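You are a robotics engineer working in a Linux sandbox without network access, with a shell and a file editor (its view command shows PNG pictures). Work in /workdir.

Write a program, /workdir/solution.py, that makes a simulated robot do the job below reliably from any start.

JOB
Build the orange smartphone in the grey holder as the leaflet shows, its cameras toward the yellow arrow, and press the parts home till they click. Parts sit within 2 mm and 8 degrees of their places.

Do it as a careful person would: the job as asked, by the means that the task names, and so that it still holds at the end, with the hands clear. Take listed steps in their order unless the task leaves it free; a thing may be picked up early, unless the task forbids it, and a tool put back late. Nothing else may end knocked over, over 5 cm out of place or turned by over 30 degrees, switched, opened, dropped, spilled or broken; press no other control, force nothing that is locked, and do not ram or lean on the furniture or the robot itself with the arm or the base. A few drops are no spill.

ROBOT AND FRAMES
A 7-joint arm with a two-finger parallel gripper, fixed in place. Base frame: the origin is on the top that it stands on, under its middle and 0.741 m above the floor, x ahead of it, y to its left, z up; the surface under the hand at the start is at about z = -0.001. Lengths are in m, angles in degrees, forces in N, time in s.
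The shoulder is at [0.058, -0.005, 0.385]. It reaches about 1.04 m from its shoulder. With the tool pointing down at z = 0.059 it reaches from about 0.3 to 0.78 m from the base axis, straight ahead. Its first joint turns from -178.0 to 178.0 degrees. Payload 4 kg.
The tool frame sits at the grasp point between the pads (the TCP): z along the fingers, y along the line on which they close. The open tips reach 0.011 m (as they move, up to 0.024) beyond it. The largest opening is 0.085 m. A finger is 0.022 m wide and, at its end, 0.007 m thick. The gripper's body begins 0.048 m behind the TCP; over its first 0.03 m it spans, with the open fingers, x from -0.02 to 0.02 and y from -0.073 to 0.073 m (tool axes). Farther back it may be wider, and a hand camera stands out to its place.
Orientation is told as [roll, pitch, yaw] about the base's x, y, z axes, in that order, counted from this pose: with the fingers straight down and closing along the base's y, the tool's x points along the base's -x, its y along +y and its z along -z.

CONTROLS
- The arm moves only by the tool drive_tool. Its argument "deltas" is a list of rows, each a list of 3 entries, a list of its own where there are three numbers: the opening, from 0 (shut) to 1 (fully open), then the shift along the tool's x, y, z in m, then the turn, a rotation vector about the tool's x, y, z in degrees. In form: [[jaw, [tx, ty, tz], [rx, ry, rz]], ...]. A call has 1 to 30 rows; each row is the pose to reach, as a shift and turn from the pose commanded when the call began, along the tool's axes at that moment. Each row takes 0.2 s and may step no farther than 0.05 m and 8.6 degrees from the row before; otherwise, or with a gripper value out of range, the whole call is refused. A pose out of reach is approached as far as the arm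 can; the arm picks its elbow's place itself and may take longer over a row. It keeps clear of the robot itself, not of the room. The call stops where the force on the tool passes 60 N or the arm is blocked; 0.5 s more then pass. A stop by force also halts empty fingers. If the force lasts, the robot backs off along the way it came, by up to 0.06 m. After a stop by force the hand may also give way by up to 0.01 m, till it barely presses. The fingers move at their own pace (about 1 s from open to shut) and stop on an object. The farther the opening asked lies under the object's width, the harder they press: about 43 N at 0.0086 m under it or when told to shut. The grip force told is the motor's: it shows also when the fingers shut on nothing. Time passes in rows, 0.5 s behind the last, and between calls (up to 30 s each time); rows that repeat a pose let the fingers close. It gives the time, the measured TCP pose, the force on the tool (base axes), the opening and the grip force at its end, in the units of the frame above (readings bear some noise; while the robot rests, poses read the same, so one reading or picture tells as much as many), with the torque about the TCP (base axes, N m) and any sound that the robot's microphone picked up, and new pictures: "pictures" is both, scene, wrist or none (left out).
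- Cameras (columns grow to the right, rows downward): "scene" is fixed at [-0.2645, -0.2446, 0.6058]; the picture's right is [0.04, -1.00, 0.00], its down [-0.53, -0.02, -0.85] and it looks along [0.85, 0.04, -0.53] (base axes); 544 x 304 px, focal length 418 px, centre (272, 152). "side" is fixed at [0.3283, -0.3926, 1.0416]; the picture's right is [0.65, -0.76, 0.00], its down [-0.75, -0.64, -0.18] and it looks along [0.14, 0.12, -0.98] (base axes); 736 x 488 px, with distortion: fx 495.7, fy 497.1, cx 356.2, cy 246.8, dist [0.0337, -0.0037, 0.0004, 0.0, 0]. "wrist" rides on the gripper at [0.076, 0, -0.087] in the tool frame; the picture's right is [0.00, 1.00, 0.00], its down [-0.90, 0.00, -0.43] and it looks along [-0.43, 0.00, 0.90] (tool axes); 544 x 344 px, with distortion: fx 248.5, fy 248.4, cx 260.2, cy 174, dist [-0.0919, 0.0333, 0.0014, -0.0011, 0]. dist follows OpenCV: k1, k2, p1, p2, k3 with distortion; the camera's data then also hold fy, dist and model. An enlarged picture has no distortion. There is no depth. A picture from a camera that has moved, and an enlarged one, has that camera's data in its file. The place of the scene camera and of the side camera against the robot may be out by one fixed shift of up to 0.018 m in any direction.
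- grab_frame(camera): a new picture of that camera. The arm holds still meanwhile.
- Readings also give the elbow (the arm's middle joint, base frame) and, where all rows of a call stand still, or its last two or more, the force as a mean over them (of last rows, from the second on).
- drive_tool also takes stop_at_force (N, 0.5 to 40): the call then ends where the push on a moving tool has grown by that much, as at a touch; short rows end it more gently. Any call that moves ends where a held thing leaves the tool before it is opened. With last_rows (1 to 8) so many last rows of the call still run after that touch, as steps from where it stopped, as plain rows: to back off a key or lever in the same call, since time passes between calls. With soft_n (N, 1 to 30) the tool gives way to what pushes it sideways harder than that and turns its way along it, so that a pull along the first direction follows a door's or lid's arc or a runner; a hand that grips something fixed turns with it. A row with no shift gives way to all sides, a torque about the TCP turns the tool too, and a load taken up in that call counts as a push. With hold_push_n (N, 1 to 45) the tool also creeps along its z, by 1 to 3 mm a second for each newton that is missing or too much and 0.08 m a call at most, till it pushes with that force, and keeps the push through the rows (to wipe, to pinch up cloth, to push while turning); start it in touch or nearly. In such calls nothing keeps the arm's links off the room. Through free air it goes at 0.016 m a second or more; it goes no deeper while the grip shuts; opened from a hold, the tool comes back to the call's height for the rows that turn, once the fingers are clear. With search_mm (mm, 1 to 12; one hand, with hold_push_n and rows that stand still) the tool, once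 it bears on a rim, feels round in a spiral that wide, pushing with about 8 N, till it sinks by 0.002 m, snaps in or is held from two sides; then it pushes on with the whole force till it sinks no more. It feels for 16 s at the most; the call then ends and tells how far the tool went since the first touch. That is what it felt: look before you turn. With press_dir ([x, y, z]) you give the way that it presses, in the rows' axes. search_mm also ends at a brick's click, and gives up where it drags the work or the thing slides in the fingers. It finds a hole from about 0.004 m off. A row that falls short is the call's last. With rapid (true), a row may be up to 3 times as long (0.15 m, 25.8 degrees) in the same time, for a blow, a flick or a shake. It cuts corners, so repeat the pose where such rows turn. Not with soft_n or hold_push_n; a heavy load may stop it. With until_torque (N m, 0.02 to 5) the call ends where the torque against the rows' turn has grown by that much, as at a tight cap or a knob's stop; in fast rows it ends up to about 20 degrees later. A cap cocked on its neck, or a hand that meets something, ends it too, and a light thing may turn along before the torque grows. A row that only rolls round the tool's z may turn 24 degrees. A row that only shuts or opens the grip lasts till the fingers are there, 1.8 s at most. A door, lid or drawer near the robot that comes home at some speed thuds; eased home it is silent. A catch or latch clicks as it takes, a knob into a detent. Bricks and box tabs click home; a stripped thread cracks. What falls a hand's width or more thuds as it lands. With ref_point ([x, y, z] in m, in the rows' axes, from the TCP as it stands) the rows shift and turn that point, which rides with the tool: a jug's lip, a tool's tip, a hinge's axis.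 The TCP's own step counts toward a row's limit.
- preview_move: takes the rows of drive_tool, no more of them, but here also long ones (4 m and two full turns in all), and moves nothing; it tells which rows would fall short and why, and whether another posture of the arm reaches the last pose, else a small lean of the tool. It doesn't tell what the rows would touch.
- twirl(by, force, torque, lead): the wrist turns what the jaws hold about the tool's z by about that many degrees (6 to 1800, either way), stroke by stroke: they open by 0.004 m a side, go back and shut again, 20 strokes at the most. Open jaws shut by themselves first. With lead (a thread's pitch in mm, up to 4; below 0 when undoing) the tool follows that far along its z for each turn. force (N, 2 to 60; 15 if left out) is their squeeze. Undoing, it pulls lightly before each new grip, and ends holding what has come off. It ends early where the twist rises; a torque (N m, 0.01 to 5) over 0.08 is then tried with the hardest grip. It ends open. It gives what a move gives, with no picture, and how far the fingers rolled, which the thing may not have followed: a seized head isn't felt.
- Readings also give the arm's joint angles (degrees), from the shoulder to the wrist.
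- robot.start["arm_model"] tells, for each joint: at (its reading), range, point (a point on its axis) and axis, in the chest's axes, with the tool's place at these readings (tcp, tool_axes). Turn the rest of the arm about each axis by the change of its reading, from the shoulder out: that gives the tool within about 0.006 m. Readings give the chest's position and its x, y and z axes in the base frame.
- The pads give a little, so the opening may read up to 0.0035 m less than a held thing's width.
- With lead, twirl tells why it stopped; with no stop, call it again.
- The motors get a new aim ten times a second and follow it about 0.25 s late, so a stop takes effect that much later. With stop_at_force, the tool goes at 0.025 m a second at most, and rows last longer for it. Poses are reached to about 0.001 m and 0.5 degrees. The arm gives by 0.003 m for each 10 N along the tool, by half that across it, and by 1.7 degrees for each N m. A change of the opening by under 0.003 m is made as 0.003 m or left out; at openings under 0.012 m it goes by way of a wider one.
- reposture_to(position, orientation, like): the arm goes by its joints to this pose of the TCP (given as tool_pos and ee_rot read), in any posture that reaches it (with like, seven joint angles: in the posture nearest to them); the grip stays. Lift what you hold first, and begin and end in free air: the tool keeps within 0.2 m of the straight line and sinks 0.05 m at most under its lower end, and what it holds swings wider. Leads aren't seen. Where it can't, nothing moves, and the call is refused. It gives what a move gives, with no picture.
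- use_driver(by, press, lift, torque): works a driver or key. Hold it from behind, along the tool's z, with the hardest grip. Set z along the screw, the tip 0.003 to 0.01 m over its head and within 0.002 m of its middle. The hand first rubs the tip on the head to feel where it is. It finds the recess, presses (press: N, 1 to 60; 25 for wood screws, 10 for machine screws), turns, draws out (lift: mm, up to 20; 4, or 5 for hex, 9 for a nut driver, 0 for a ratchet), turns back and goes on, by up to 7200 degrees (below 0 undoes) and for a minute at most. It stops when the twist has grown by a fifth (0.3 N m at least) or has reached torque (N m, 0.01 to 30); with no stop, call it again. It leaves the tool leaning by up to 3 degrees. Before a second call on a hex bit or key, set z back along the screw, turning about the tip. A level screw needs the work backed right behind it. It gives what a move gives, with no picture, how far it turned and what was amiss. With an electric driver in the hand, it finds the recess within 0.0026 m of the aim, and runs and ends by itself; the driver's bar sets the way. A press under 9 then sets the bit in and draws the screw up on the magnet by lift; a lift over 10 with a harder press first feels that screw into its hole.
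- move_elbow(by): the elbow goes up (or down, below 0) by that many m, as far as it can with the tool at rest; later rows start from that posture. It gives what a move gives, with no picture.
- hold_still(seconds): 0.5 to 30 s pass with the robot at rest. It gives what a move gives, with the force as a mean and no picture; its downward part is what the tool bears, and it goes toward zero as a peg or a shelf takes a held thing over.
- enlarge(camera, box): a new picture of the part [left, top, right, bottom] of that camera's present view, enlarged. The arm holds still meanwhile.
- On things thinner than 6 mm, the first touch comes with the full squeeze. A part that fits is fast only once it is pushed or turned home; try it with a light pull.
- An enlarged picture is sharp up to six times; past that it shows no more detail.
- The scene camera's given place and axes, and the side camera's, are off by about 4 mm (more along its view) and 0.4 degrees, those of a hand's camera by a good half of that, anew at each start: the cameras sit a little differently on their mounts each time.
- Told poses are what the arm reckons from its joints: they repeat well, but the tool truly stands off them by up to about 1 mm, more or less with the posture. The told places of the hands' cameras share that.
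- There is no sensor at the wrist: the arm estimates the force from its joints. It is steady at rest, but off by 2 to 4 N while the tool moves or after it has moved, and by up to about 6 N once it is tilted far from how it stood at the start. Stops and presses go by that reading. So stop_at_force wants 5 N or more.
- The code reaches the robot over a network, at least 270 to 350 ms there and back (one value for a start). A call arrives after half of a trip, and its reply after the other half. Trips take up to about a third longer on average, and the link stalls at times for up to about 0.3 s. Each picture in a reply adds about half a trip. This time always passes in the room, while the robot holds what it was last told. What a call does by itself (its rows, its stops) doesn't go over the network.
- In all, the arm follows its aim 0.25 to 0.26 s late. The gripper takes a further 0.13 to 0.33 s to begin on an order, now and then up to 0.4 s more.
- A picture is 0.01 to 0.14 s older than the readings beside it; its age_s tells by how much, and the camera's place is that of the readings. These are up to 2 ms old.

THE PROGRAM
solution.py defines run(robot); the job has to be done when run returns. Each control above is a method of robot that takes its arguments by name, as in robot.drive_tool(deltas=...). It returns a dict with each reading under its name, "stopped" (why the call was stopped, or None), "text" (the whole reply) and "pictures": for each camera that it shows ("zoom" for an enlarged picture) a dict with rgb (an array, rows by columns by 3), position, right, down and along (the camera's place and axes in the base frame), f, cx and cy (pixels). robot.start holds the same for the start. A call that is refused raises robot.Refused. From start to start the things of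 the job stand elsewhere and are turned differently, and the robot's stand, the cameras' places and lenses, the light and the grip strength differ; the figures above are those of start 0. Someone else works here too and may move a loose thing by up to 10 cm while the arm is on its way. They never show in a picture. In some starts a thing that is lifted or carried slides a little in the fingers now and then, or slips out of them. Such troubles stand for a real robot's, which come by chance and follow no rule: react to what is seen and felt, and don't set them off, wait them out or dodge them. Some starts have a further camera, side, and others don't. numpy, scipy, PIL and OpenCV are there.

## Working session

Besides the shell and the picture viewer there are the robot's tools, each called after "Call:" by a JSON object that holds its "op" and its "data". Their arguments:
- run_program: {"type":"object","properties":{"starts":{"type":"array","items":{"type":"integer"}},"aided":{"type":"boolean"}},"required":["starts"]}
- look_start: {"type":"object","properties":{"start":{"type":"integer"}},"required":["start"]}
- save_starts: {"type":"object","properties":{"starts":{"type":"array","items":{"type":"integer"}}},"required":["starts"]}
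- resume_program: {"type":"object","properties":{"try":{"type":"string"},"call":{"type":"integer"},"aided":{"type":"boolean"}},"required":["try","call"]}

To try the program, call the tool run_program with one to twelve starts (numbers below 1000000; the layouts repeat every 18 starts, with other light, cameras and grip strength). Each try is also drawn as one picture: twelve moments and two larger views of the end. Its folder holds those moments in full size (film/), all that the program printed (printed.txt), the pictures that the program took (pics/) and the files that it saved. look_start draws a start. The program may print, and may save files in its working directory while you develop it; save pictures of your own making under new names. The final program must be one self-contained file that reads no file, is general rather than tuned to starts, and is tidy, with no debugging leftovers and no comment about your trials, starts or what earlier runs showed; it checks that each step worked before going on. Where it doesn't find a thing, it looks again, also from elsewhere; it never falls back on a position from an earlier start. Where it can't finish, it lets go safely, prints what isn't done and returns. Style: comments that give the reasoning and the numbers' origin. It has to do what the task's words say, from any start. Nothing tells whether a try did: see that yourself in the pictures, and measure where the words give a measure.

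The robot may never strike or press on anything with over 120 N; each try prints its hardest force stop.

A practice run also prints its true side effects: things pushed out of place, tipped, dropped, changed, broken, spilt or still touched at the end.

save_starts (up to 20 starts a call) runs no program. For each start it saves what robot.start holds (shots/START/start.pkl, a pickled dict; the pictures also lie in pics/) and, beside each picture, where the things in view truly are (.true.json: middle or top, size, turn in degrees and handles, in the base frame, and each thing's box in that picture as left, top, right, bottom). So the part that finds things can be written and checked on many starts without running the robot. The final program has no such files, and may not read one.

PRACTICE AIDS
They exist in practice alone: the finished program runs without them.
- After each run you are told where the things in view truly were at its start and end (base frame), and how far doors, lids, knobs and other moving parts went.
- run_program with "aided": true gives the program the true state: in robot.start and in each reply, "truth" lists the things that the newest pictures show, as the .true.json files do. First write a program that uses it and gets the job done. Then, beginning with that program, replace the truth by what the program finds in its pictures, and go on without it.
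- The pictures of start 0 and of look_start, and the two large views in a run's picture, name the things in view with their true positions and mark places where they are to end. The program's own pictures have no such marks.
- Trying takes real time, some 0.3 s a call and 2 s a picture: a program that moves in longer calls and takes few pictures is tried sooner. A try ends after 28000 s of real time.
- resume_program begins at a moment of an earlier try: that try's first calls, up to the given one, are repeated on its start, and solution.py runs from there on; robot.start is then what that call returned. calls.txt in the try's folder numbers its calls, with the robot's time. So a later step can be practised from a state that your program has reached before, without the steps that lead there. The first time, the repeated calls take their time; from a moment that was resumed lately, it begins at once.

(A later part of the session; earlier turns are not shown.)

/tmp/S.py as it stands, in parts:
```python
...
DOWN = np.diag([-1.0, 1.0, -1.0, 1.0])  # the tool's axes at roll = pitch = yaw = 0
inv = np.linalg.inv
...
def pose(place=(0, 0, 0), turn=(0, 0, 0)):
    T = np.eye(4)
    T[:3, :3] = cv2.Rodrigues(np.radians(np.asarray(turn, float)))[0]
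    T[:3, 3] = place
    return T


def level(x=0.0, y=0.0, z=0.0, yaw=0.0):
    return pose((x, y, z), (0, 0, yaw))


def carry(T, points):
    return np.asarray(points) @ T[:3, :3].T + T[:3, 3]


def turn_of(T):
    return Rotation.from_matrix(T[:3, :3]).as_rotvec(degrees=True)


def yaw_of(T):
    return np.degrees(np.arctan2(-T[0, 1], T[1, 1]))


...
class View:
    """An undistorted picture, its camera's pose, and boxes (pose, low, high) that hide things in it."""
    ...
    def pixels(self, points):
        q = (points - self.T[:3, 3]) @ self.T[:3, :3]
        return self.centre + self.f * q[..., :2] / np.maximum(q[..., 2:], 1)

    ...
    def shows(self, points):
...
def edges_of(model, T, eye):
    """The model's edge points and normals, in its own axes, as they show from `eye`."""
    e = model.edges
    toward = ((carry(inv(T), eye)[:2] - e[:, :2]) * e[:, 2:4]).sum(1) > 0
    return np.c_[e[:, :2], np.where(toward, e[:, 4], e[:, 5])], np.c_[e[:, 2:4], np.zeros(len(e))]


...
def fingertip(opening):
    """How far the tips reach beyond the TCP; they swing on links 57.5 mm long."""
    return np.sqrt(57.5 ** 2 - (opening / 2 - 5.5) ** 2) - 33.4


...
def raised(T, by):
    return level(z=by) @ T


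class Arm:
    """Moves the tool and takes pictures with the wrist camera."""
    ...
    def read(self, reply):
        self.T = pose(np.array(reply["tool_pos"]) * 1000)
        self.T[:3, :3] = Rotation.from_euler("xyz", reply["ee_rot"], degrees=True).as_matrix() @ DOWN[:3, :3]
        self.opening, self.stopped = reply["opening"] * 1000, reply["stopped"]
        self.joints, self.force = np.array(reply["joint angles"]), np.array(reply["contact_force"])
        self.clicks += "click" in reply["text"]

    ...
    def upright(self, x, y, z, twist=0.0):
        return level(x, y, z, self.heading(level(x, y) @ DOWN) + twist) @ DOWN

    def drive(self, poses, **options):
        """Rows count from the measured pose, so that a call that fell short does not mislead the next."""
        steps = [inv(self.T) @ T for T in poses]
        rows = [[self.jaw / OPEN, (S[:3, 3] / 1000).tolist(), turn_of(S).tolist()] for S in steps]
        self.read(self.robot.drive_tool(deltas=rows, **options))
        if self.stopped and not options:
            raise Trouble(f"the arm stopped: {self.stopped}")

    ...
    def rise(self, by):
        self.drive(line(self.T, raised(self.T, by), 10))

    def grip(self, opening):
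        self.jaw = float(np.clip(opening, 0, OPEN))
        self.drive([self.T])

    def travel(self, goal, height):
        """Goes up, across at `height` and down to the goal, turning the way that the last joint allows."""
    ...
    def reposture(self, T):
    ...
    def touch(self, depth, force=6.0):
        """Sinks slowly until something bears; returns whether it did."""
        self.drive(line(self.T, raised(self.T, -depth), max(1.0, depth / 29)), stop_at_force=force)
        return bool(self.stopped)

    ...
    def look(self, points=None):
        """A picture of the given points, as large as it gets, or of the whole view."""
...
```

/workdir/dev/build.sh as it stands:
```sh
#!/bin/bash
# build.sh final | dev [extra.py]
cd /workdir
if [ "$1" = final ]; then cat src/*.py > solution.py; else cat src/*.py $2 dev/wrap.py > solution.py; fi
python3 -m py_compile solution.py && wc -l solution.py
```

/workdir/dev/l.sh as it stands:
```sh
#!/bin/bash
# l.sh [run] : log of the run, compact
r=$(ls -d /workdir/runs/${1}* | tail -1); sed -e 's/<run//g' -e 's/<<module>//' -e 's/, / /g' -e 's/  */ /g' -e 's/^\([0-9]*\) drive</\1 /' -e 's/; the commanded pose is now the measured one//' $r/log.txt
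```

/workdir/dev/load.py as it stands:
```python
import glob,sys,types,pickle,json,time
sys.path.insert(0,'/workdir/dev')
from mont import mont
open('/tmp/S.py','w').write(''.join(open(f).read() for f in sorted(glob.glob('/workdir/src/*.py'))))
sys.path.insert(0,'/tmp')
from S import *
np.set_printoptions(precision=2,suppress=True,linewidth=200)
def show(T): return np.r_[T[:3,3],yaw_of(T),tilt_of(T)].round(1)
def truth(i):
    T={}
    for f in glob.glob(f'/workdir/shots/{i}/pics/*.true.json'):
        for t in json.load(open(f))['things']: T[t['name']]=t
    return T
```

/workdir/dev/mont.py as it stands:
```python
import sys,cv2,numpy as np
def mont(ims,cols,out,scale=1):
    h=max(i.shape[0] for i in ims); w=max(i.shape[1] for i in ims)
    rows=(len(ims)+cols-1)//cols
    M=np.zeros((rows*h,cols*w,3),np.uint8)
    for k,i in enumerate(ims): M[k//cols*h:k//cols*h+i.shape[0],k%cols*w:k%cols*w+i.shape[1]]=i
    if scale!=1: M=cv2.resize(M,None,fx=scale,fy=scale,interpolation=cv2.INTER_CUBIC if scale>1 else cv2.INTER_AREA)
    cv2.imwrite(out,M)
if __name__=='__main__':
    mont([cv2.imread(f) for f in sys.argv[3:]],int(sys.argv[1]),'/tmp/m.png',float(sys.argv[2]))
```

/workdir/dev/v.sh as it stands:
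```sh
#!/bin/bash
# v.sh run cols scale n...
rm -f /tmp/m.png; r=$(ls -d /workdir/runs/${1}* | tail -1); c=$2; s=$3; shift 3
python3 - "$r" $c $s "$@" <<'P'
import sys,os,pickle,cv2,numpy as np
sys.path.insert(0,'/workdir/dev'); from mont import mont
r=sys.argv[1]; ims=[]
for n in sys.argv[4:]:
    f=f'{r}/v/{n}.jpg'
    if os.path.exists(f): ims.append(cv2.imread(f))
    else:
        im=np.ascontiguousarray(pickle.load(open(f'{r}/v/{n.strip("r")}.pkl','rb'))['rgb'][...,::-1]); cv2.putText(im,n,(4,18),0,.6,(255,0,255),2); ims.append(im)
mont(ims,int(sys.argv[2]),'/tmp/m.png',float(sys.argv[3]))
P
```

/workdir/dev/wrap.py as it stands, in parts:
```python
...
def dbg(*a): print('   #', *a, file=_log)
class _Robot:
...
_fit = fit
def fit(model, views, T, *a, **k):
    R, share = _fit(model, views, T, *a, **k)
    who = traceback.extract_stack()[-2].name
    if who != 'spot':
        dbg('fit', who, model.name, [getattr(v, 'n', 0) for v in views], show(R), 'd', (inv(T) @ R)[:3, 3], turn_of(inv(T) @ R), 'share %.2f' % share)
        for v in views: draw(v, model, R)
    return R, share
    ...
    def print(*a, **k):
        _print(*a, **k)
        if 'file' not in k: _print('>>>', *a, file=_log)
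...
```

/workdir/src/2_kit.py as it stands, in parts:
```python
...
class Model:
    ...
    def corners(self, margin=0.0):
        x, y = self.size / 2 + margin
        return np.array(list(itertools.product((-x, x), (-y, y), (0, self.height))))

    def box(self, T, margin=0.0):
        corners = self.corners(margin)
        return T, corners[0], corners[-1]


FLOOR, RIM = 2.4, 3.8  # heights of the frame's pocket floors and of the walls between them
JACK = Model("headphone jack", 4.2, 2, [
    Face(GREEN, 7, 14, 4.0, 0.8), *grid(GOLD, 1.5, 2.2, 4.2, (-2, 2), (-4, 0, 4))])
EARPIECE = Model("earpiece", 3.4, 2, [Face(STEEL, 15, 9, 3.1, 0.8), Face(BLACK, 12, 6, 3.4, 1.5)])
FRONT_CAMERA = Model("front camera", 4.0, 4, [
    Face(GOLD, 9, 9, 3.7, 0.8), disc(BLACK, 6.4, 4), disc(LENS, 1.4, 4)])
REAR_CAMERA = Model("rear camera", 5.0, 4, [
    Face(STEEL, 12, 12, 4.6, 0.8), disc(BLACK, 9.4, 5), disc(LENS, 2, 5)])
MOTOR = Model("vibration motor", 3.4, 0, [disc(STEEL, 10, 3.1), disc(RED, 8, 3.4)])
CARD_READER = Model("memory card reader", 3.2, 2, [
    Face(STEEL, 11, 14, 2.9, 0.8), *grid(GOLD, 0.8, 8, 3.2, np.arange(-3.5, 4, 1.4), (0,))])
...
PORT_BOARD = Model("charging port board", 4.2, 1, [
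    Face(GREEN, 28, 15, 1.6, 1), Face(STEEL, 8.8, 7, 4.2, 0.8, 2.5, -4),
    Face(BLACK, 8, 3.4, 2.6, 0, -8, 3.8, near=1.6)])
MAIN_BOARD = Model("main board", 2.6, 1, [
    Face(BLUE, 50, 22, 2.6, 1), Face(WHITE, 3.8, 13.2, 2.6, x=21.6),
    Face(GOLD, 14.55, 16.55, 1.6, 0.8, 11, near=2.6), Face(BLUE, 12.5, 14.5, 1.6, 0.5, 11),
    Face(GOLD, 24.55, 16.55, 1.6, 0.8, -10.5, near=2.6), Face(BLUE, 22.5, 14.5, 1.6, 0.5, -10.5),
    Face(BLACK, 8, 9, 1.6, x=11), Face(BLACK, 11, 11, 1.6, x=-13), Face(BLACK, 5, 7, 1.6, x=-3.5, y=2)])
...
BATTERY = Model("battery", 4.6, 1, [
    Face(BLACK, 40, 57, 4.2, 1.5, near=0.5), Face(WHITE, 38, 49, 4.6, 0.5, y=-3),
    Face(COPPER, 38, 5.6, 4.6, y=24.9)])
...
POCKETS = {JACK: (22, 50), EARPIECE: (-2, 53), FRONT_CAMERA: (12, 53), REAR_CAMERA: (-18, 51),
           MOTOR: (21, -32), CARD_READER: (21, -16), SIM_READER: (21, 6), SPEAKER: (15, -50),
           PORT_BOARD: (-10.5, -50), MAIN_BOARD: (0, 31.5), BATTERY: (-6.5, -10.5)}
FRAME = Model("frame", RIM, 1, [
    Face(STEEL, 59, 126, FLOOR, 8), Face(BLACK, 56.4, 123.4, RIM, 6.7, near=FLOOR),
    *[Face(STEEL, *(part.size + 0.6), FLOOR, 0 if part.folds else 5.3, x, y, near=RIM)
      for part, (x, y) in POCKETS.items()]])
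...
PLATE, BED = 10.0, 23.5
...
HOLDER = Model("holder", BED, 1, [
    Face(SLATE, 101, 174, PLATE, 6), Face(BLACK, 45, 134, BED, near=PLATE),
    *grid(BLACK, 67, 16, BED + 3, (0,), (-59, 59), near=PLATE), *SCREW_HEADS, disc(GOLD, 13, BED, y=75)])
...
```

```bash
cd /workdir && ls runs | tail -1; dev/l.sh | grep -E 'RES|sound|click|TEXT' | cut -c1-250 | head -60; dev/v.sh 015 4 0.75 $(dev/l.sh | grep 'RES pic' | awk '{print $4}')
```

```text
015_start7
 # RES at touch memory card reader [0.55 0.3 1.65] [-0.06 0.2 -0.15]
 # RES pic 23
 # RES top 0.08568467721711581 0
 # RES 5N -0.1 10N -0.3 15N -0.4 19N -0.5 25N -0.6 30N -0.6 36N -0.7
 # RES pic 35
 # RES at touch charging port board [0.05 0.08 2.79] [-0.04 0.09 -0.02]
 # RES pic 60
 # RES top 1.2523381297136593 0
 # RES 6N -0.3 12N -0.7 18N -0.9 21N -1.0 27N -1.1 32N -1.9 38N -1.9
 # RES pic 72
 # RES at touch main board [ 0.29 -0.26 2.07] [-0.14 0.07 -0.12]
 # RES pic 92
 # RES top 1.3939359964082043 0
 # RES 7N -0.2 13N -0.3 18N -0.5 23N -0.7 27N -0.7 32N -0.8 38N -0.9
 # RES pic 104
 # RES at touch small shield [-0.07 0.43 3.23] [-0.12 0.13 -0.22]
 # RES pic 133
 # RES top 1.781750568451284 0
 # RES 4N -0.4 9N -0.5 14N -0.6 19N -0.8 25N -0.9 30N -0.9 35N -1.0
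 # RES pic 145
 # RES at touch large shield [0.29 0.04 4.95] [-0.15 -0. -0.08]
 # RES pic 172
 # RES top 2.9895700103830523 0
 # RES 7N -0.4 12N -0.8 15N -1.9 20N -2.0 25N -2.2 30N -2.3 36N -2.4
 # RES pic 184
 # RES at touch battery [-0.01 0.36 1.86] [-0. -0.22 -0.14]
 # RES pic 211
 # RES top 1.4060431728388512 0
 # RES 7N -0.2 13N -0.4 17N -0.7 22N -0.8 27N -0.8 32N -1.5 38N -1.6
 # RES pic 223
```

View /tmp/m.png

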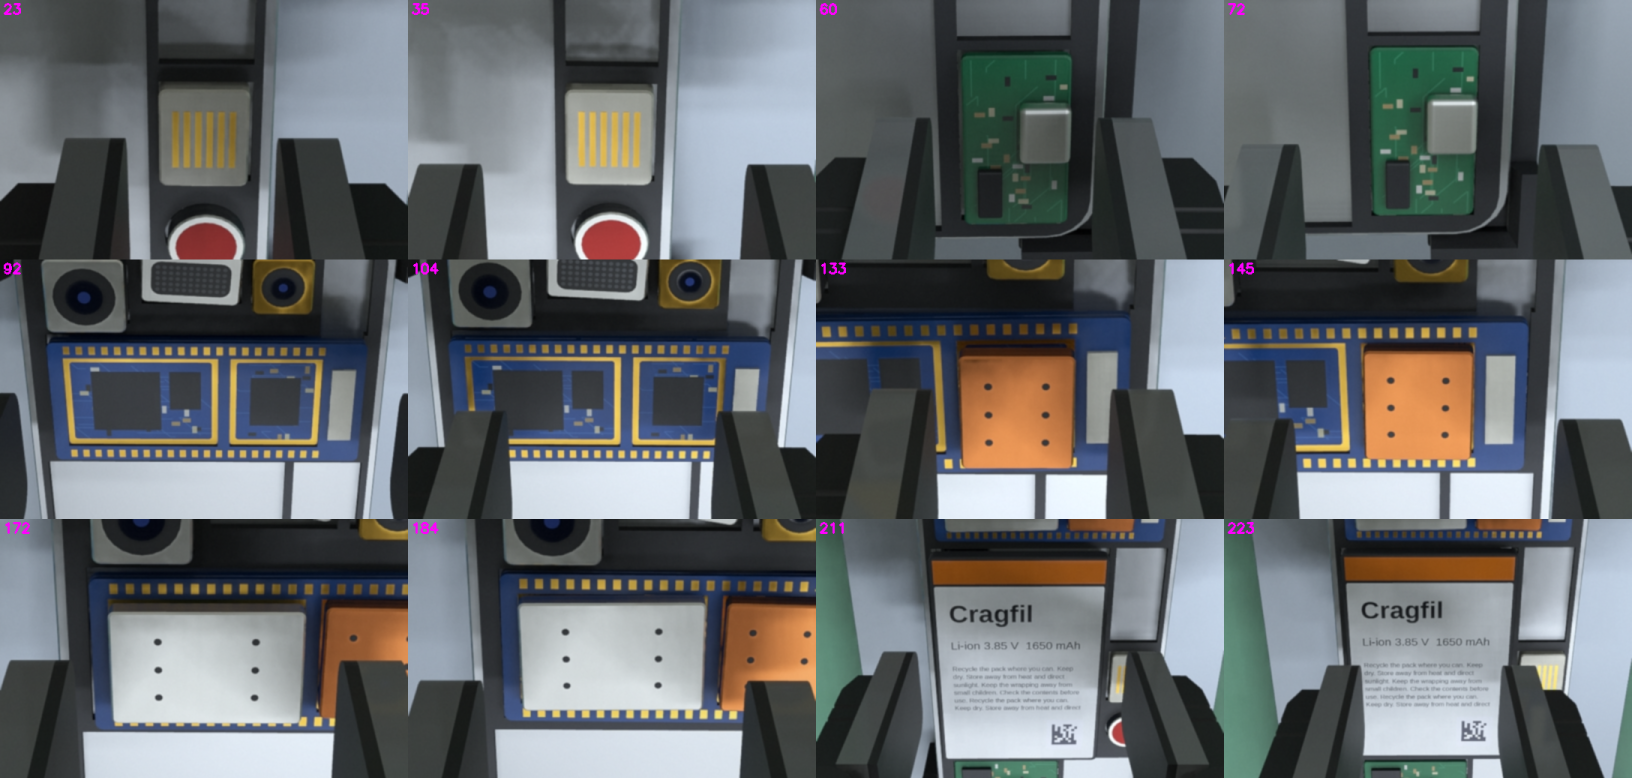

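```bash
cd /workdir && for r in 013 014 015; do dev/l.sh $r | grep -E "heard|RES at" | sed -e "s/{'stop_at_force': 6.0}//" -e 's/ t [0-9.]* / /' | cut -c1-150; done; dev/l.sh | sed -n '/^5[6-9] /p;/^6[0-9] /p;/^7[01] /p' | cut -c1-100;  dev/v.sh 015 3 0.7 $(dev/l.sh | grep 'look<.*place' | cut -d' ' -f1 | head -3)
```

```text
 # RES at touch frame [ 0.19 0.2 -0.02] [-0.19 -0.02 -0.05]
 # RES at touch earpiece [-0.03 0.08 1.2 ] [-0.13 0.01 0.06]
 # RES at touch vibration motor [0.22 0.2 1.79] [0.03 0.2 0.08]
 # RES at touch headphone jack [0.55 0.27 1.07] [0.05 0.08 0.21]
 # RES at touch rear camera [0.49 0.07 1.4 ] [ 0.13 -0.07 -0.09]
216 press 2 [614.6 -140.2 47.1] [0.2 -0.1 135.8] F [-1.7 0.1 9.4] o 0.0 33.3 {'heard': 'snap'}
 # RES at touch front camera [0.24 0.02 3.71] [-0.05 0.03 -0.13]
11 press 2 [638.6 -160.0 45.9] [-0.2 0.3 135.5] F [-15.0 3.7 43.8] o 0.0 32.8 {'heard': 'snap'}
 # RES at touch memory card reader [0.55 0.3 1.65] [-0.06 0.2 -0.15]
 # RES at touch charging port board [0.05 0.08 2.79] [-0.04 0.09 -0.02]
68 press 2 [549.7 -217.0 45.6] [1.1 -0.3 135.6] F [-9.5 4.6 32.3] o 0.0 30.6 {'heard': 'snap'}
 # RES at touch main board [ 0.29 -0.26 2.07] [-0.14 0.07 -0.12]
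 # RES at touch small shield [-0.07 0.43 3.23] [-0.12 0.13 -0.22]
135 touch 21  [621.2 -176.6 48.3] [-0.2 0.4 -134.3] F [0.2 -0.9 1.0] o 0.0 32.3 row 13: the force on the tool changed b {'heard': 'snap'}
 # RES at touch large shield [0.29 0.04 4.95] [-0.15 -0. -0.08]
177 press 2 [604.9 -160.2 47.6] [-0.1 0.4 -134.2] F [-3.7 0.7 15.2] o 0.0 33.1 {'heard': 'snap'}
182 rise<press 4 [604.3 -160.8 63.3] [-0.1 0.3 -134.2] F [0.3 -1.0 0.3] o 0.0 32.2 {'heard': 'snap'}
 # RES at touch battery [-0.01 0.36 1.86] [-0. -0.22 -0.14]
216 press 2 [580.1 -192.0 47.4] [0.4 0.1 -134.6] F [-5.4 -0.8 17.3] o 0.0 32.8 {'heard': 'snap'}
56 settle<place 3 t 455.9 [548.9 -217.4 48.4] [1.1 -0.4 135.6] F [0.3 -1.8 2.1] o 14.7 16.5 
57 touch<place 15 {'stop_at_force': 6.0} t 458.6 [549.0 -217.4 44.0] [1.2 -0.4 135.6] F [-1.6 -0.1 2
58 grip 1 t 459.9 [548.9 -217.4 43.9] [1.2 -0.4 135.6] F [-1.6 0.1 2.0] o 21.2 0.0 
59 rise 2 t 461.1 [549.3 -216.5 54.1] [1.1 -0.4 135.7] F [0.9 -1.6 0.9] o 21.2 0.0 
60 look<_look2 {'box': [210 168 313 233]}
61 grip 1 t 463.1 [549.1 -216.9 53.6] [1.2 -0.4 135.6] F [0.9 -1.4 1.0] o 0.0 30.9 
62 touch 21 {'stop_at_force': 6.0} t 466.2 [549.3 -217.0 47.5] [1.2 -0.4 135.6] F [0.0 -1.2 1.7] o 0
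63 press 2 t 467.4 [549.7 -217.1 47.2] [1.1 -0.4 135.6] F [-0.9 -0.4 5.8] o 0.0 31.2 
64 press 2 t 468.5 [550.1 -217.2 46.8] [1.1 -0.4 135.6] F [-3.1 0.4 11.7] o 0.0 31.3 
65 press 2 t 469.7 [550.2 -217.1 46.6] [1.1 -0.3 135.6] F [-4.3 1.5 17.7] o 0.0 30.6 
66 press 2 t 470.9 [550.2 -217.0 46.5] [1.1 -0.2 135.6] F [-5.2 1.2 20.9] o 0.0 31.1 
67 press 2 t 472.0 [550.3 -217.0 46.4] [1.1 -0.3 135.6] F [-7.6 3.1 27.0] o 0.0 30.8 
68 press 2 t 473.2 [549.7 -217.0 45.6] [1.1 -0.3 135.6] F [-9.5 4.6 32.3] o 0.0 30.6 {'heard': 'snap
69 press 2 t 474.4 [549.7 -217.0 45.6] [1.1 -0.3 135.6] F [-10.9 5.2 38.0] o 0.0 30.7 
70 rise<press 4 t 475.9 [549.2 -216.2 60.7] [1.1 -0.4 135.6] F [0.5 -1.5 0.4] o 0.0 31.4 
71 grip 1 t 477.5 [549.5 -216.2 61.0] [1.2 -0.4 135.6] F [0.3 -1.6 0.5] o 29.9 0.1 
```

View /tmp/m.png

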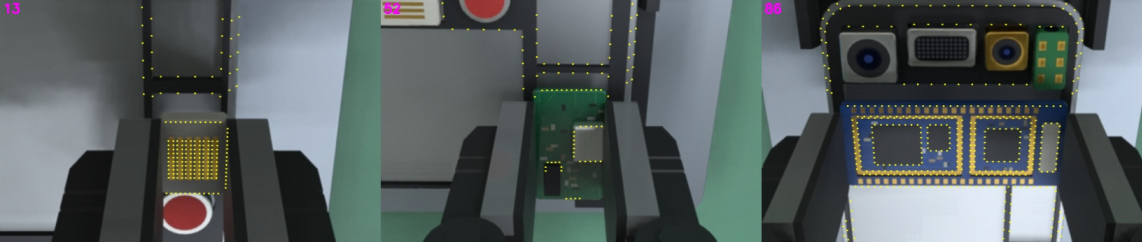

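```bash
cd /workdir && f() { sed -e "s/{'stop_at_force': 6.0}//" -e 's/ t [0-9.]* / /' -e 's/row.*changed b/STOP/' | cut -c1-130; }; dev/l.sh | sed -n '/^86 /,/^102 /p' | f; dev/l.sh | sed -n '/^13[4-9] /p;/^14[0-3] /p;/^17[4-9] /p;/^18[0-2] /p;/^21[3-9] /p;/^22[01] /p' | f | cut -d' ' -f1,2,4-6,10-13,17-;  for r in 013 015; do dev/l.sh $r | grep -B1 'rise<press' | grep ' press' | f| cut -d' ' -f1,2,4-13; done
```

```text
86 look<_look2<place {'box': [174 150 344 258]}
 # fit place main board [86] [613.47 -167.04 25.74 -44.41 0.15] d [ 0.01 -0.04 0.01] [ 0.14 0.01 -0.02] share 0.92
 # fit place frame [86] [591.32 -188.86 15.87 -44.4 0.03] d [ 0.12 0.68 -0. ] [-0.06 -0.03 0.3 ] share 0.84
87 settle<place 3 [611.2 -167.2 45.2] [-0.5 0.2 -134.6] F [0.1 -0.6 1.6] o 49.9 17.0 
88 settle<place 3 [612.1 -168.0 45.3] [-0.5 0.2 -134.6] F [1.0 -1.0 0.2] o 49.9 16.7 
89 touch<place 15  [612.3 -168.3 40.7] [-0.4 0.2 -134.6] F [-0.7 -0.1 2.0] o 49.9 16.5 STOPy 
 # RES at touch main board [ 0.29 -0.26 2.07] [-0.14 0.07 -0.12]
90 grip 1 [612.3 -168.3 40.6] [-0.4 0.2 -134.6] F [-0.6 -0.3 1.5] o 56.8 0.1 
91 rise 2 [612.7 -168.5 50.8] [-0.4 0.2 -134.6] F [0.6 -1.3 0.2] o 56.8 0.0 
92 look<_look2 {'box': [198 163 319 239]}
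 # RES pic 92
93 grip 1 [612.7 -168.5 50.2] [-0.4 0.2 -134.6] F [0.2 -1.0 0.4] o 0.0 34.9 
94 touch 21  [612.6 -168.5 46.1] [-0.4 0.2 -134.6] F [-1.0 -0.4 3.2] o 0.0 33.2 STOPy 
 # RES top 1.3939359964082043 0
95 press 2 [612.7 -168.6 45.9] [-0.3 0.3 -134.5] F [-1.7 -0.4 7.3] o 0.0 32.7 
96 press 2 [612.8 -168.6 45.8] [-0.3 0.3 -134.5] F [-3.7 0.1 12.7] o 0.0 33.1 
97 press 2 [613.0 -168.5 45.6] [-0.4 0.3 -134.5] F [-5.9 0.9 17.8] o 0.0 32.9 
98 press 2 [613.3 -168.3 45.4] [-0.4 0.3 -134.5] F [-8.2 1.5 23.4] o 0.0 33.0 
99 press 2 [613.4 -168.2 45.4] [-0.4 0.2 -134.6] F [-9.7 1.9 26.9] o 0.0 32.8 
100 press 2 [613.5 -168.1 45.3] [-0.4 0.2 -134.6] F [-12.1 2.7 32.2] o 0.0 32.9 
101 press 2 [613.6 -168.1 45.2] [-0.4 0.3 -134.6] F [-14.6 3.3 37.5] o 0.0 32.7 
 # RES 7N -0.2 13N -0.3 18N -0.5 23N -0.7 27N -0.7 32N -0.8 38N -0.9
102 rise<press 4 [611.7 -168.3 59.5] [-0.5 0.2 -134.5] F [0.6 -1.4 -0.1] o 0.0 34.3 
134 grip [620.7 -176.4 56.1] F [0.5 -0.5 1.3] 
135 touch  [621.2 -176.6 -134.3] F [0.2 -0.9 32.3 STOP {'heard': 'snap'}
136 press [621.0 -176.5 47.9] F [-0.7 -0.4 4.2] 
137 press [620.9 -176.3 47.8] F [-1.5 0.4 8.8] 
138 press [621.1 -176.2 47.7] F [-3.8 1.2 14.1] 
139 press [621.1 -176.2 47.5] F [-6.3 1.9 19.4] 
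140 press [621.2 -176.2 47.4] F [-8.5 2.5 24.7] 
141 press [621.2 -176.2 47.4] F [-10.8 3.1 29.9] 
142 press [621.3 -176.2 47.3] F [-13.2 3.8 35.1] 
143 rise<press [619.9 -176.3 62.8] F [0.5 -0.5 -0.4] 
174 touch  [604.9 -160.3 -134.2] F [0.0 -0.8 33.1 STOP 
175 press [605.2 -160.3 49.1] F [-1.4 -0.3 6.8] 
176 press [605.2 -160.4 48.7] F [-2.0 0.5 11.7] 
177 press [604.9 -160.2 47.6] F [-3.7 0.7 15.2] {'heard': 'snap'}
178 press [605.0 -160.2 47.5] F [-6.8 1.0 19.9] 
179 press [605.2 -160.2 47.3] F [-8.9 1.4 25.1] 
180 press [605.2 -160.2 47.2] F [-9.7 2.1 29.9] 
181 press [605.3 -160.3 47.1] F [-11.8 2.6 35.5] 
182 rise<press [604.3 -160.8 63.3] F [0.3 -1.0 0.3] {'heard': 'snap'}
213 touch  [579.6 -192.1 -134.6] F [0.1 -1.6 34.8 STOP 
214 press [579.8 -191.9 47.9] F [-1.1 -2.0 6.6] 
215 press [580.0 -192.2 47.7] F [-3.5 -0.4 12.6] 
216 press [580.1 -192.0 47.4] F [-5.4 -0.8 17.3] {'heard': 'snap'}
217 press [580.1 -192.0 47.3] F [-6.9 -0.3 21.6] 
218 press [580.1 -192.0 47.3] F [-8.9 0.4 27.3] 
219 press [579.6 -192.1 46.6] F [-10.9 1.1 31.8] 
220 press [579.6 -192.1 46.5] F [-13.2 2.8 38.4] 
221 rise<press [579.6 -191.8 61.8] F [0.4 -0.2 1.6] 
```

```bash
cd /workdir && wc -l runs/015*/calls.txt; sed -n '344,351p' runs/015*/calls.txt; cat dev/x0.py - > dev/x7.py <<'E'
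def run(robot):
    now=robot.start; robot.start=pickle.load(open('/workdir/shots/7/start.pkl','rb')); arm=Arm(robot); arm.read(now); arm.jaw=47
    arm.mount=arm.mount@pose((.32,-1.08,2.57)); B=level(591.26,-188.83,15.87,-44.54)
    def pic(): v=arm.look(carry(B@level(0,42),MAIN_BOARD.corners(10))); dbg('RES pic',v.n,[(TRUTH[k]['centre'],TRUTH[k]['yaw']) for k in ('headphone jack','phone earpiece') if k in TRUTH])
    pic(); arm.touch(14); pic(); arm.grip(56); pic(); arm.rise(10); pic()
E
dev/build.sh dev dev/x7.py
```

```text
482 runs/015_start7/calls.txt
344 497.3 s drive_tool
345 497.6 s enlarge
346 499.1 s drive_tool
347 500.5 s drive_tool
348 503.0 s drive_tool
349 504.7 s drive_tool
350 505.8 s drive_tool
351 506.1 s enlarge
741 solution.py
```

Call:
{"op": "resume_program", "data": {"try": "015_start7", "call": 347, "aided": true}}

```text
start 7: the program ran to its end; ended at 508 s after 7 calls; force stops 0; side effects: none; picture: runs/016_start7/film.png
truly, at the start (base frame, m): small phone frame middle [0.394, -0.125, 0.005], turned -54.0 degrees; phone earpiece middle [0.522, 0.006, 0.005], turned -54.0 degrees; headphone jack middle [0.468, 0.078, 0.005], turned -54.0 degrees; sim reader middle [0.395, -0.033, 0.004], turned -54.0 degrees; memory card reader middle [0.368, 0.004, 0.004], turned -54.0 degrees; vibration motor middle [0.351, -0.066, 0.005], turned -54.0 degrees; phone loudspeaker middle [0.596, -0.332, 0.005], turned -55.0 degrees; rear camera middle [0.549, -0.032, 0.005], turned -54.0 degrees; front camera middle [0.494, 0.043, 0.005], turned -54.0 degrees; small main board middle [0.49, -0.053, 0.004], turned -54.0 degrees; large shield middle [0.448, 0.004, 0.004], turned -54.0 degrees; small shield middle [0.419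, 0.044, 0.004], turned -54.0 degrees; charging port board middle [0.288, -0.065, 0.005], turned -54.0 degrees; small phone battery middle [0.539, -0.38, 0.005], turned -55.0 degrees; wide board bracket middle [0.453, -0.272, -0.006], turned -25.0 degrees; narrow antenna bracket middle [0.732, -0.263, 0.002], turned -55.0 degrees
truly, at the end (base frame, m): small phone frame middle [0.591, -0.189, 0.018], turned -44.0 degrees; phone earpiece middle [0.627, -0.15, 0.02], turned -44.0 degrees; headphone jack middle [0.69, -0.216, -0.006], turned -39.0 degrees; sim reader middle [0.664, -0.268, -0.003], turned -95.0 degrees; memory card reader middle [0.595, -0.215, 0.02], turned -44.0 degrees; vibration motor middle [0.584, -0.226, 0.02], turned -44.0 degrees; phone loudspeaker middle [0.596, -0.332, 0.005], turned -55.0 degrees; rear camera middle [0.614, -0.14, 0.021], turned -44.0 degrees; front camera middle [0.637, -0.159, 0.022], turned -45.0 degrees; small main board middle [0.613, -0.167, 0.021], turned -44.0 degrees; large shield middle [0.448, 0.004, 0.004], turned -54.0 degrees; small shield middle [0.419, 0.044, 0.004], turned -54.0 degrees; charging port board middle [0.549, -0.217, 0.02], turned -45.0 degrees; small phone battery middle [0.539, -0.38, 0.005], turned -55.0 degrees; wide board bracket middle [0.453, -0.272, -0.006], turned -25.0 degrees; narrow antenna bracket middle [0.732, -0.263, 0.002], turned -55.0 degrees
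calls 7 real 10 cpu 0
```

```bash
cd /workdir && dev/l.sh | grep -v look | cut -c1-170; dev/v.sh 016 4 0.8 $(dev/l.sh | grep 'RES pic' | awk '{print $4}')
```

```text
 # RES pic 1 [([0.641 -0.168 0.02] -44.0) ([0.626 -0.149 0.02] -44.0)]
2 touch 15 {'stop_at_force': 6.0} t 503.4 [612.1 -168.6 40.9] [-0.4 0.2 -134.6] F [-1.6 0.0 2.7] o 49.9 16.5 row 8: the force on the tool changed by 
 # RES pic 3 [([0.69 -0.216 -0.006] -39.0) ([0.627 -0.15 0.02] -44.0)]
4 grip 1 t 505.4 [612.0 -168.6 40.8] [-0.4 0.2 -134.6] F [-1.2 -0.3 1.8] o 56.8 0.0 
 # RES pic 5 [([0.69 -0.216 -0.006] -39.0) ([0.627 -0.15 0.02] -44.0)]
6 rise 2 t 507.0 [612.5 -168.6 50.9] [-0.4 0.2 -134.6] F [2.0 -0.8 0.0] o 56.8 0.1 
 # RES pic 7 [([0.69 -0.216 -0.006] -39.0) ([0.627 -0.15 0.02] -44.0)]
>>> calls 7 real 10 cpu 0
```

View /tmp/m.png

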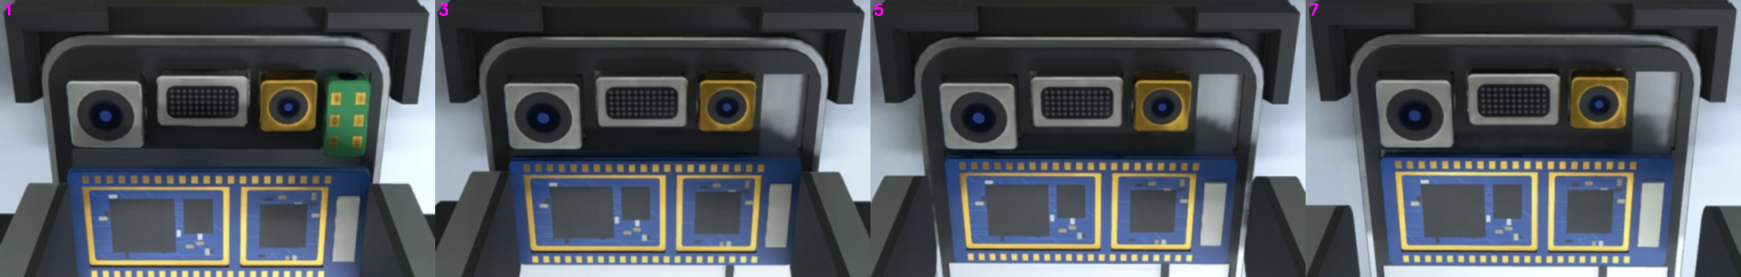

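```bash
cd /workdir
cat >> dev/load.py <<'E'
def view(run,n):
    d=pickle.load(open(sorted(glob.glob(f'/workdir/runs/{run}*'))[-1]+f'/v/{n}.pkl','rb')); v=View.__new__(View); v.__dict__=d; v.rgb=v.rgb.astype(np.float32); return v
def overlay(v,items,scale=2):
    im=cv2.resize(np.ascontiguousarray(v.rgb[...,::-1].astype(np.uint8)),None,fx=scale,fy=scale,interpolation=cv2.INTER_CUBIC)
    for model,T in items:
        P=carry(T,edges_of(model,T,v.T[:3,3])[0])
        for p in v.pixels(P)[v.shows(P)]: cv2.circle(im,tuple(int(round(((x+.5)*scale-.5)*16)) for x in p),14,(0,255,255),-1,cv2.LINE_AA,4)
    return im
E
python3 - <<'E'
import sys; sys.path.insert(0,'dev')
from load import *
B0=level(591.26,-188.83,15.87,-44.54); done=[]
for r,ns,m,zs in (('013',(77,91),EARPIECE,(0,0)),('013',(129,143),MOTOR,(0,0)),('013',(169,183),JACK,(0,0)),('013',(211,225),REAR_CAMERA,(1.4,0)),('013',(246,260),FRONT_CAMERA,(1.4,1.4)),('015',(23,35),CARD_READER,(0,0)),('015',(60,72),PORT_BOARD,(1.4,0)),('015',(92,104),MAIN_BOARD,(1.4,1.4)),('015',(211,223),BATTERY,(1.4,0))):
    for n,z in zip(ns,zs):
        v=view(r,n); S=level(*POCKETS[m],FLOOR+z)
        T,s1=fit(m,[v],B0@S,(1,1,.01,.1,.1,3),1.2)
        v.boxes+=[m.box(T,.6)]+[k.box(B0@level(*POCKETS[k],FLOOR),1) for k in done]
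        B,s2=fit(FRAME,[v],B0,(1,1,.01,.1,.1,1),1.2); E=inv(B@S)@T
        print(m.name,n,E[:2,3],'%.1f'%yaw_of(E),'%.2f %.2f'%(s1,s2),(inv(B0)@B)[:2,3])
    done.append(m)
E
```

```text
earpiece 77 [-0.31 -0.19] 0.4 1.00 0.86 [0.37 0.16]
earpiece 91 [-0.41 -0.23] -0.0 1.00 0.77 [ 0.12 -0.02]
vibration motor 129 [-0.25 -0.25] 0.0 1.00 0.72 [ 0.02 -0.29]
vibration motor 143 [-0.16 -0.36] 0.1 1.00 0.80 [-0.26  0.04]
headphone jack 169 [0.32 0.47] 0.0 0.99 0.79 [-1.1  -0.43]
headphone jack 183 [ 0.04 -0.32] -0.2 0.98 0.73 [-0.37  0.39]
rear camera 211 [-0.57 -0.21] 0.3 1.00 0.79 [0.48 0.2 ]
rear camera 225 [-0.39  0.01] 0.4 1.00 0.69 [ 0.03 -0.08]
front camera 246 [-0.01  0.51] -1.0 1.00 0.80 [-0.67 -0.45]
front camera 260 [0.23 0.09] -0.2 1.00 0.64 [-0.72 -0.28]
memory card reader 23 [1.2  0.06] -0.1 0.85 0.84 [-0.66 -0.11]
memory card reader 35 [1.17 0.17] 0.1 0.84 0.80 [-0.76 -0.08]
charging port board 60 [ 0.26 -0.36] 0.1 0.85 0.70 [-0.68  0.51]
charging port board 72 [-0.08 -0.06] 0.6 0.86 0.78 [0.07 0.04]
main board 92 [ 0.27 -0.54] 0.1 0.85 0.64 [-0.06 -0.16]
main board 104 [-0.31 -0.5 ] 0.1 0.90 0.70 [-0.39 -0.08]
battery 211 [-0.37 -0.08] -0.0 0.93 0.79 [-0.17  0.32]
battery 223 [ 0.1  -0.15] -0.1 0.72 0.81 [0.02 0.43]
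```

```bash
cd /workdir && python3 - <<'E'
import sys; sys.path.insert(0,'dev')
from load import *
B0=level(591.26,-188.83,15.87,-44.54); ims=[]
for n,zb in ((1,6.7),(3,2.3),(7,1.4)):
    v=view('016',n); it=[]
    for m,z in ((JACK,0),(EARPIECE,0),(REAR_CAMERA,0),(FRONT_CAMERA,1.4),(MAIN_BOARD,zb)):
        it.append((m,fit(m,[v],B0@level(*POCKETS[m],FLOOR+z),(1,1,.01,.1,.1,3),1.2)[0]))
    b=v.boxes; v.boxes=b+[m.box(T,.6) for m,T in it]; B,s=fit(FRAME,[v],B0,(1,1,.01,.1,.1,1),1.2); v.boxes=b
    print(n,(inv(B0)@B)[:2,3],[(m.name[:5],(inv(B)@T)[:2,3]-POCKETS[m],round(yaw_of(inv(B)@T),1)) for m,T in it])
    ims.append(overlay(v,[],3)[200:750,800:1500])
mont(ims,3,'/tmp/m.png',.8)
E
```

```text
1 [-0.78 -0.4 ] [('headp', array([0.11, 0.05]), np.float64(0.6)), ('earpi', array([ 0.18, -0.03]), np.float64(-0.3)), ('rear ', array([0.23, 0.19]), np.float64(-1.5)), ('front', array([0.22, 0.11]), np.float64(1.4)), ('main ', array([0.91, 0.25]), np.float64(0.2))]
3 [-0.01 -0.81] [('headp', array([-0.75,  0.78]), np.float64(0.2)), ('earpi', array([0.01, 0.22]), np.float64(0.2)), ('rear ', array([-0.21,  0.23]), np.float64(-0.9)), ('front', array([-0.09,  0.51]), np.float64(-0.1)), ('main ', array([0.28, 0.22]), np.float64(0.2))]
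7 [ 0.22 -0.56] [('headp', array([-0.59,  0.62]), np.float64(-0.1)), ('earpi', array([-0.03,  0.17]), np.float64(0.2)), ('rear ', array([-0.26,  0.21]), np.float64(-1.3)), ('front', array([-0.11,  0.48]), np.float64(-0.8)), ('main ', array([ 0.24, -0.05]), np.float64(-0.1))]
```

View /tmp/m.png

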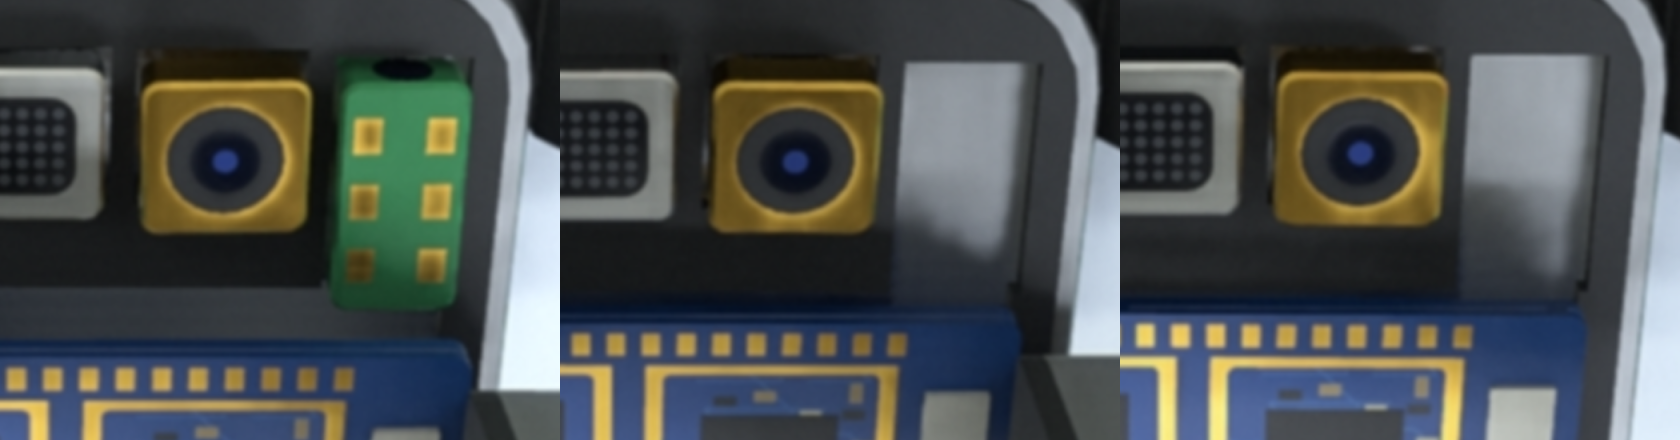

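```bash
cd /workdir && cat dev/x0.py - > dev/x7.py <<'E'
def run(robot):
    now=robot.start; robot.start=pickle.load(open('/workdir/shots/7/start.pkl','rb')); arm=Arm(robot); arm.read(now); arm.jaw=47
    arm.mount=arm.mount@pose((.32,-1.08,2.57)); B0=level(591.26,-188.83,15.87,-44.54)
    def pic(tag):
        v=arm.look(carry(B0@level(0,50),MAIN_BOARD.corners(20))); it=[]
        for m,z in ((JACK,0),(EARPIECE,0),(REAR_CAMERA,0),(FRONT_CAMERA,1.4)):
            it.append((m,_fit(m,[v],B0@level(*POCKETS[m],FLOOR+z),(1,1,.01,.1,.1,3),1.2)[0]))
        v.boxes+=[m.box(T,.6) for m,T in it]+[MAIN_BOARD.box(B0@level(0,31.5,9.5),2)]; B,s=_fit(FRAME,[v],B0,(1,1,.01,.1,.1,1),1.2)
        v.boxes+=[FRAME.box(B,2)]; Hd,s=_fit(HOLDER,[v],raised(B0,-BED),(1,1,.01,.01,.01,.01),1.5)
        dbg('RES',tag,v.n,'holder',(inv(B0)@Hd)[:2,3],'frame',(inv(B0)@B)[:2,3],*[np.r_[(inv(B)@T)[:2,3]-POCKETS[m],round(yaw_of(inv(B)@T),1)] for m,T in it])
    for k in range(5): pic('still'); robot.hold_still(seconds=2)
    for k in range(6):
        A=arm.T@level(3*np.cos(k*2.1),3*np.sin(k*2.1)); arm.drive([A,A,arm.T]); pic('jog'); arm.read(robot.hold_still(seconds=1)); pic('   ')
E
dev/build.sh dev dev/x7.py
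```

```text
749 solution.py
```

Call:
{"op": "resume_program", "data": {"try": "015_start7", "call": 347}}

```text
start 7: the program ran to its end; ended at 541 s after 34 calls; force stops 0; side effects: ph board is still touched; picture: runs/017_start7/film.png
truly, at the start (base frame, m): small phone frame middle [0.394, -0.125, 0.005], turned -54.0 degrees; phone earpiece middle [0.522, 0.006, 0.005], turned -54.0 degrees; headphone jack middle [0.468, 0.078, 0.005], turned -54.0 degrees; sim reader middle [0.395, -0.033, 0.004], turned -54.0 degrees; memory card reader middle [0.368, 0.004, 0.004], turned -54.0 degrees; vibration motor middle [0.351, -0.066, 0.005], turned -54.0 degrees; phone loudspeaker middle [0.596, -0.332, 0.005], turned -55.0 degrees; rear camera middle [0.549, -0.032, 0.005], turned -54.0 degrees; front camera middle [0.494, 0.043, 0.005], turned -54.0 degrees; small main board middle [0.49, -0.053, 0.004], turned -54.0 degrees; large shield middle [0.448, 0.004, 0.004], turned -54.0 degrees; small shield middle [0.419, 0.044, 0.004], turned -54.0 degrees; charging port board middle [0.288, -0.065, 0.005], turned -54.0 degrees; small phone battery middle [0.539, -0.38, 0.005], turned -55.0 degrees; wide board bracket middle [0.453, -0.272, -0.006], turned -25.0 degrees; narrow antenna bracket middle [0.732, -0.263, 0.002], turned -55.0 degrees
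truly, at the end (base frame, m): small phone frame middle [0.591, -0.188, 0.018], turned -44.0 degrees; phone earpiece middle [0.626, -0.149, 0.02], turned -44.0 degrees; headphone jack middle [0.641, -0.168, 0.02], turned -44.0 degrees; sim reader middle [0.664, -0.268, -0.003], turned -95.0 degrees; memory card reader middle [0.595, -0.214, 0.02], turned -44.0 degrees; vibration motor middle [0.584, -0.226, 0.02], turned -42.0 degrees; phone loudspeaker middle [0.596, -0.332, 0.005], turned -55.0 degrees; rear camera middle [0.614, -0.139, 0.021], turned -44.0 degrees; front camera middle [0.636, -0.159, 0.022], turned -44.0 degrees; small main board middle [0.614, -0.167, 0.026], turned -44.0 degrees; large shield middle [0.448, 0.004, 0.004], turned -54.0 degrees; small shield middle [0.419, 0.044, 0.004], turned -54.0 degrees; charging port board middle [0.548, -0.217, 0.02], turned -45.0 degrees; small phone battery middle [0.539, -0.38, 0.005], turned -55.0 degrees; wide board bracket middle [0.453, -0.272, -0.006], turned -25.0 degrees; narrow antenna bracket middle [0.732, -0.263, 0.002], turned -55.0 degrees
calls 34 real 55 cpu 1
```

```bash
cd /workdir && dev/l.sh | grep RES | cut -c1-170; dev/l.sh | tail -36 | grep -v -E 'RES|look' | cut -c1-80 | head -8
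```

```text
 # RES still 1 holder [-0.13 0.42] frame [-0.44 -0.44] [-0.16 0.05 0.8 ] [-0.12 -0.01 -0.4 ] [-0.05 0.22 -0.5 ] [-0.04 0.11 1.4 ]
 # RES still 3 holder [-0.14 0.43] frame [-0.37 -0.43] [-0.18 0.03 0.7 ] [-0.16 -0.02 -0.3 ] [-0.11 0.2 -0.9 ] [-0.08 0.09 -0. ]
 # RES still 5 holder [-0.12 0.41] frame [-0.34 -0.45] [-0.19 0.02 0.6 ] [-0.18 -0.04 -0.7 ] [-0.12 0.2 -1. ] [-0.09 0.08 -0.3 ]
 # RES still 7 holder [-0.13 0.44] frame [-0.39 -0.42] [-0.14 0.02 0.7 ] [-0.13 -0.03 -0.4 ] [-0.08 0.2 -0.9 ] [-0.04 0.08 0.3 ]
 # RES still 9 holder [-0.11 0.43] frame [-0.39 -0.44] [-0.17 0.04 0.7 ] [-0.15 -0.02 -0.3 ] [-0.1 0.2 -1. ] [-0.07 0.1 -0.3 ]
 # RES jog 12 holder [0.15 0.25] frame [-0.5 -0.61] [-0.2 0.02 0.7 ] [-0.16 -0.01 -0.5 ] [-0.09 0.23 -1.3 ] [-0.08 0.08 1.3 ]
 # RES 14 holder [0.16 0.61] frame [-0.61 -0.24] [-0.12 0. 0.6 ] [-0.09 -0.03 -0.4 ] [-0.03 0.21 -1.3 ] [0. 0.07 0.8 ]
 # RES jog 16 holder [-0.33 0.24] frame [-0.81 -0.26] [0.68 0.08 0.5 ] [-0.26 0.01 -0.1 ] [-0.2 0.26 -0.6 ] [-0.2 0.13 -0.2 ]
 # RES 18 holder [-0.46 0.47] frame [-0.56 -0.4 ] [-0.25 0.03 0.5 ] [-0.22 -0.03 -0.4 ] [-0.17 0.22 -1.3 ] [-0.14 0.08 0.4 ]
 # RES jog 20 holder [-0.19 0.15] frame [-0.62 -0.79] [0.03 0.07 0.6 ] [ 0.01 0.01 -0.2 ] [ 0.02 0.24 -0.9 ] [0.11 0.12 1.2 ]
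 # RES 22 holder [-0.42 0.47] frame [-0.76 -0.43] [-0.06 0.06 0.6 ] [-0.05 -0.02 -0.2 ] [-0. 0.21 -1.9 ] [0.04 0.12 2.2 ]
 # RES jog 24 holder [-0.45 0.38] frame [-0.78 -0.52] [0.07 0.03 0.5 ] [ 0.07 -0.02 -0.6 ] [ 0.1 0.24 -1.6 ] [0.16 0.11 1.8 ]
 # RES 26 holder [-0.49 0.45] frame [-0.71 -0.44] [-0.09 0.02 0.6 ] [-0.08 -0.02 -0.2 ] [-0.05 0.22 -1.8 ] [-0. 0.09 1.3 ]
 # RES jog 28 holder [-0.34 -0.13] frame [-0.75 -0.14] [-0.41 0.03 0.6 ] [-0.37 -0.03 -0.1 ] [-0.3 0.21 -0.7 ] [-0.31 0.1 0. ]
 # RES 30 holder [-0.43 0.53] frame [-0.76 -0.36] [-0.07 0.02 0.5 ] [-0.06 -0.04 -0.4 ] [-0.02 0.2 -1.1 ] [0.03 0.08 0.9 ]
 # RES jog 32 holder [-0.11 0.22] frame [-0.48 -0.72] [0.04 0.04 0.6 ] [-0. -0.01 -0.1 ] [ 0.01 0.21 -1.3 ] [0.09 0.1 2.5 ]
 # RES 34 holder [-0.29 0.62] frame [-0.76 -0.29] [0.1 0.05 0.6 ] [ 0.07 -0.04 -0.1 ] [ 0.1 0.19 -1.2 ] [0.18 0.09 0.3 ]
13 run<_run_code 0 {'seconds': 1} t 520.1 [612.6 -168.7 45.1] [-0.5 0.2 -134.6] 
15 drive 3 t 522.0 [612.4 -168.2 45.2] [-0.5 0.2 -134.5] F [-0.9 -1.2 1.1] o 49.
17 run<_run_code 0 {'seconds': 1} t 524.2 [612.5 -168.5 45.2] [-0.5 0.2 -134.6] 
19 drive 3 t 526.0 [612.3 -168.4 45.6] [-0.4 0.2 -134.6] F [-0.6 -0.5 0.0] o 49.
21 run<_run_code 0 {'seconds': 1} t 528.2 [612.3 -168.2 45.5] [-0.5 0.2 -134.6] 
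23 drive 3 t 530.0 [612.4 -168.1 45.3] [-0.5 0.2 -134.6] F [1.2 -1.1 1.9] o 49.9
25 run<_run_code 0 {'seconds': 1} t 532.2 [612.4 -168.0 45.2] [-0.5 0.2 -134.6] 
27 drive 3 t 534.0 [612.7 -168.4 45.2] [-0.5 0.2 -134.5] F [0.7 -0.9 0.3] o 49.9
```

```bash
cd /workdir
cat dev/x0.py - > dev/x8.py <<'E'
def run(robot):
    arm=Arm(robot); Hd=level(591.3,-189,16.2,-44.3)
    arm.reposture(arm.upright(*Hd[:2,3],300)); arm.jaw=0
    P=lambda x,y,z,yaw=270: Hd@level(x,y,z,yaw)@DOWN@level(z=-fingertip(0))
    arm.travel(P(0,0,10),90); arm.drive([arm.T]*3)
    def series(tag,f,n):
        T0=arm.T; E=[]
        for k in range(n): arm.drive(f(arm.T)); D=inv(T0)@arm.T; E.append(np.r_[D[:3,3],turn_of(D)])
        E=np.round(np.array(E)*10).astype(int)
        dbg('RES',tag,*['\nRES %s %s'%(a,' '.join(map(str,E[:,i]))) for i,a in enumerate('xyzabc') if np.ptp(E[:,i])>1])
    series('jog2',lambda T:[T@level(2)]*2+[T]*4,16)
    series('jog1.2',lambda T:[T@level(1.2)]*2+[T]*4,10)
    series('z3',lambda T:[raised(T,3)]*2+[T]*4,12)
    series('yaw1',lambda T:[T@level(yaw=1)]*2+[T]*4,12)
    series('step.2',lambda T:[T@level(.2)]*4,14)
    series('stepyaw.1',lambda T:[T@level(yaw=.1)]*4,12)
    for x,y,yaw in ((0,0,270),(32,58,270),(0,65.5,180),(0,77,180),(42,0,270),(70,0,270)):
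        arm.travel(P(x,y,10,yaw),55); arm.touch(40); dbg('RES h',x,y,arm.T[2,3]-fingertip(0)-16.2); arm.rise(5)
E
dev/build.sh dev dev/x8.py
```

```text
754 solution.py
```

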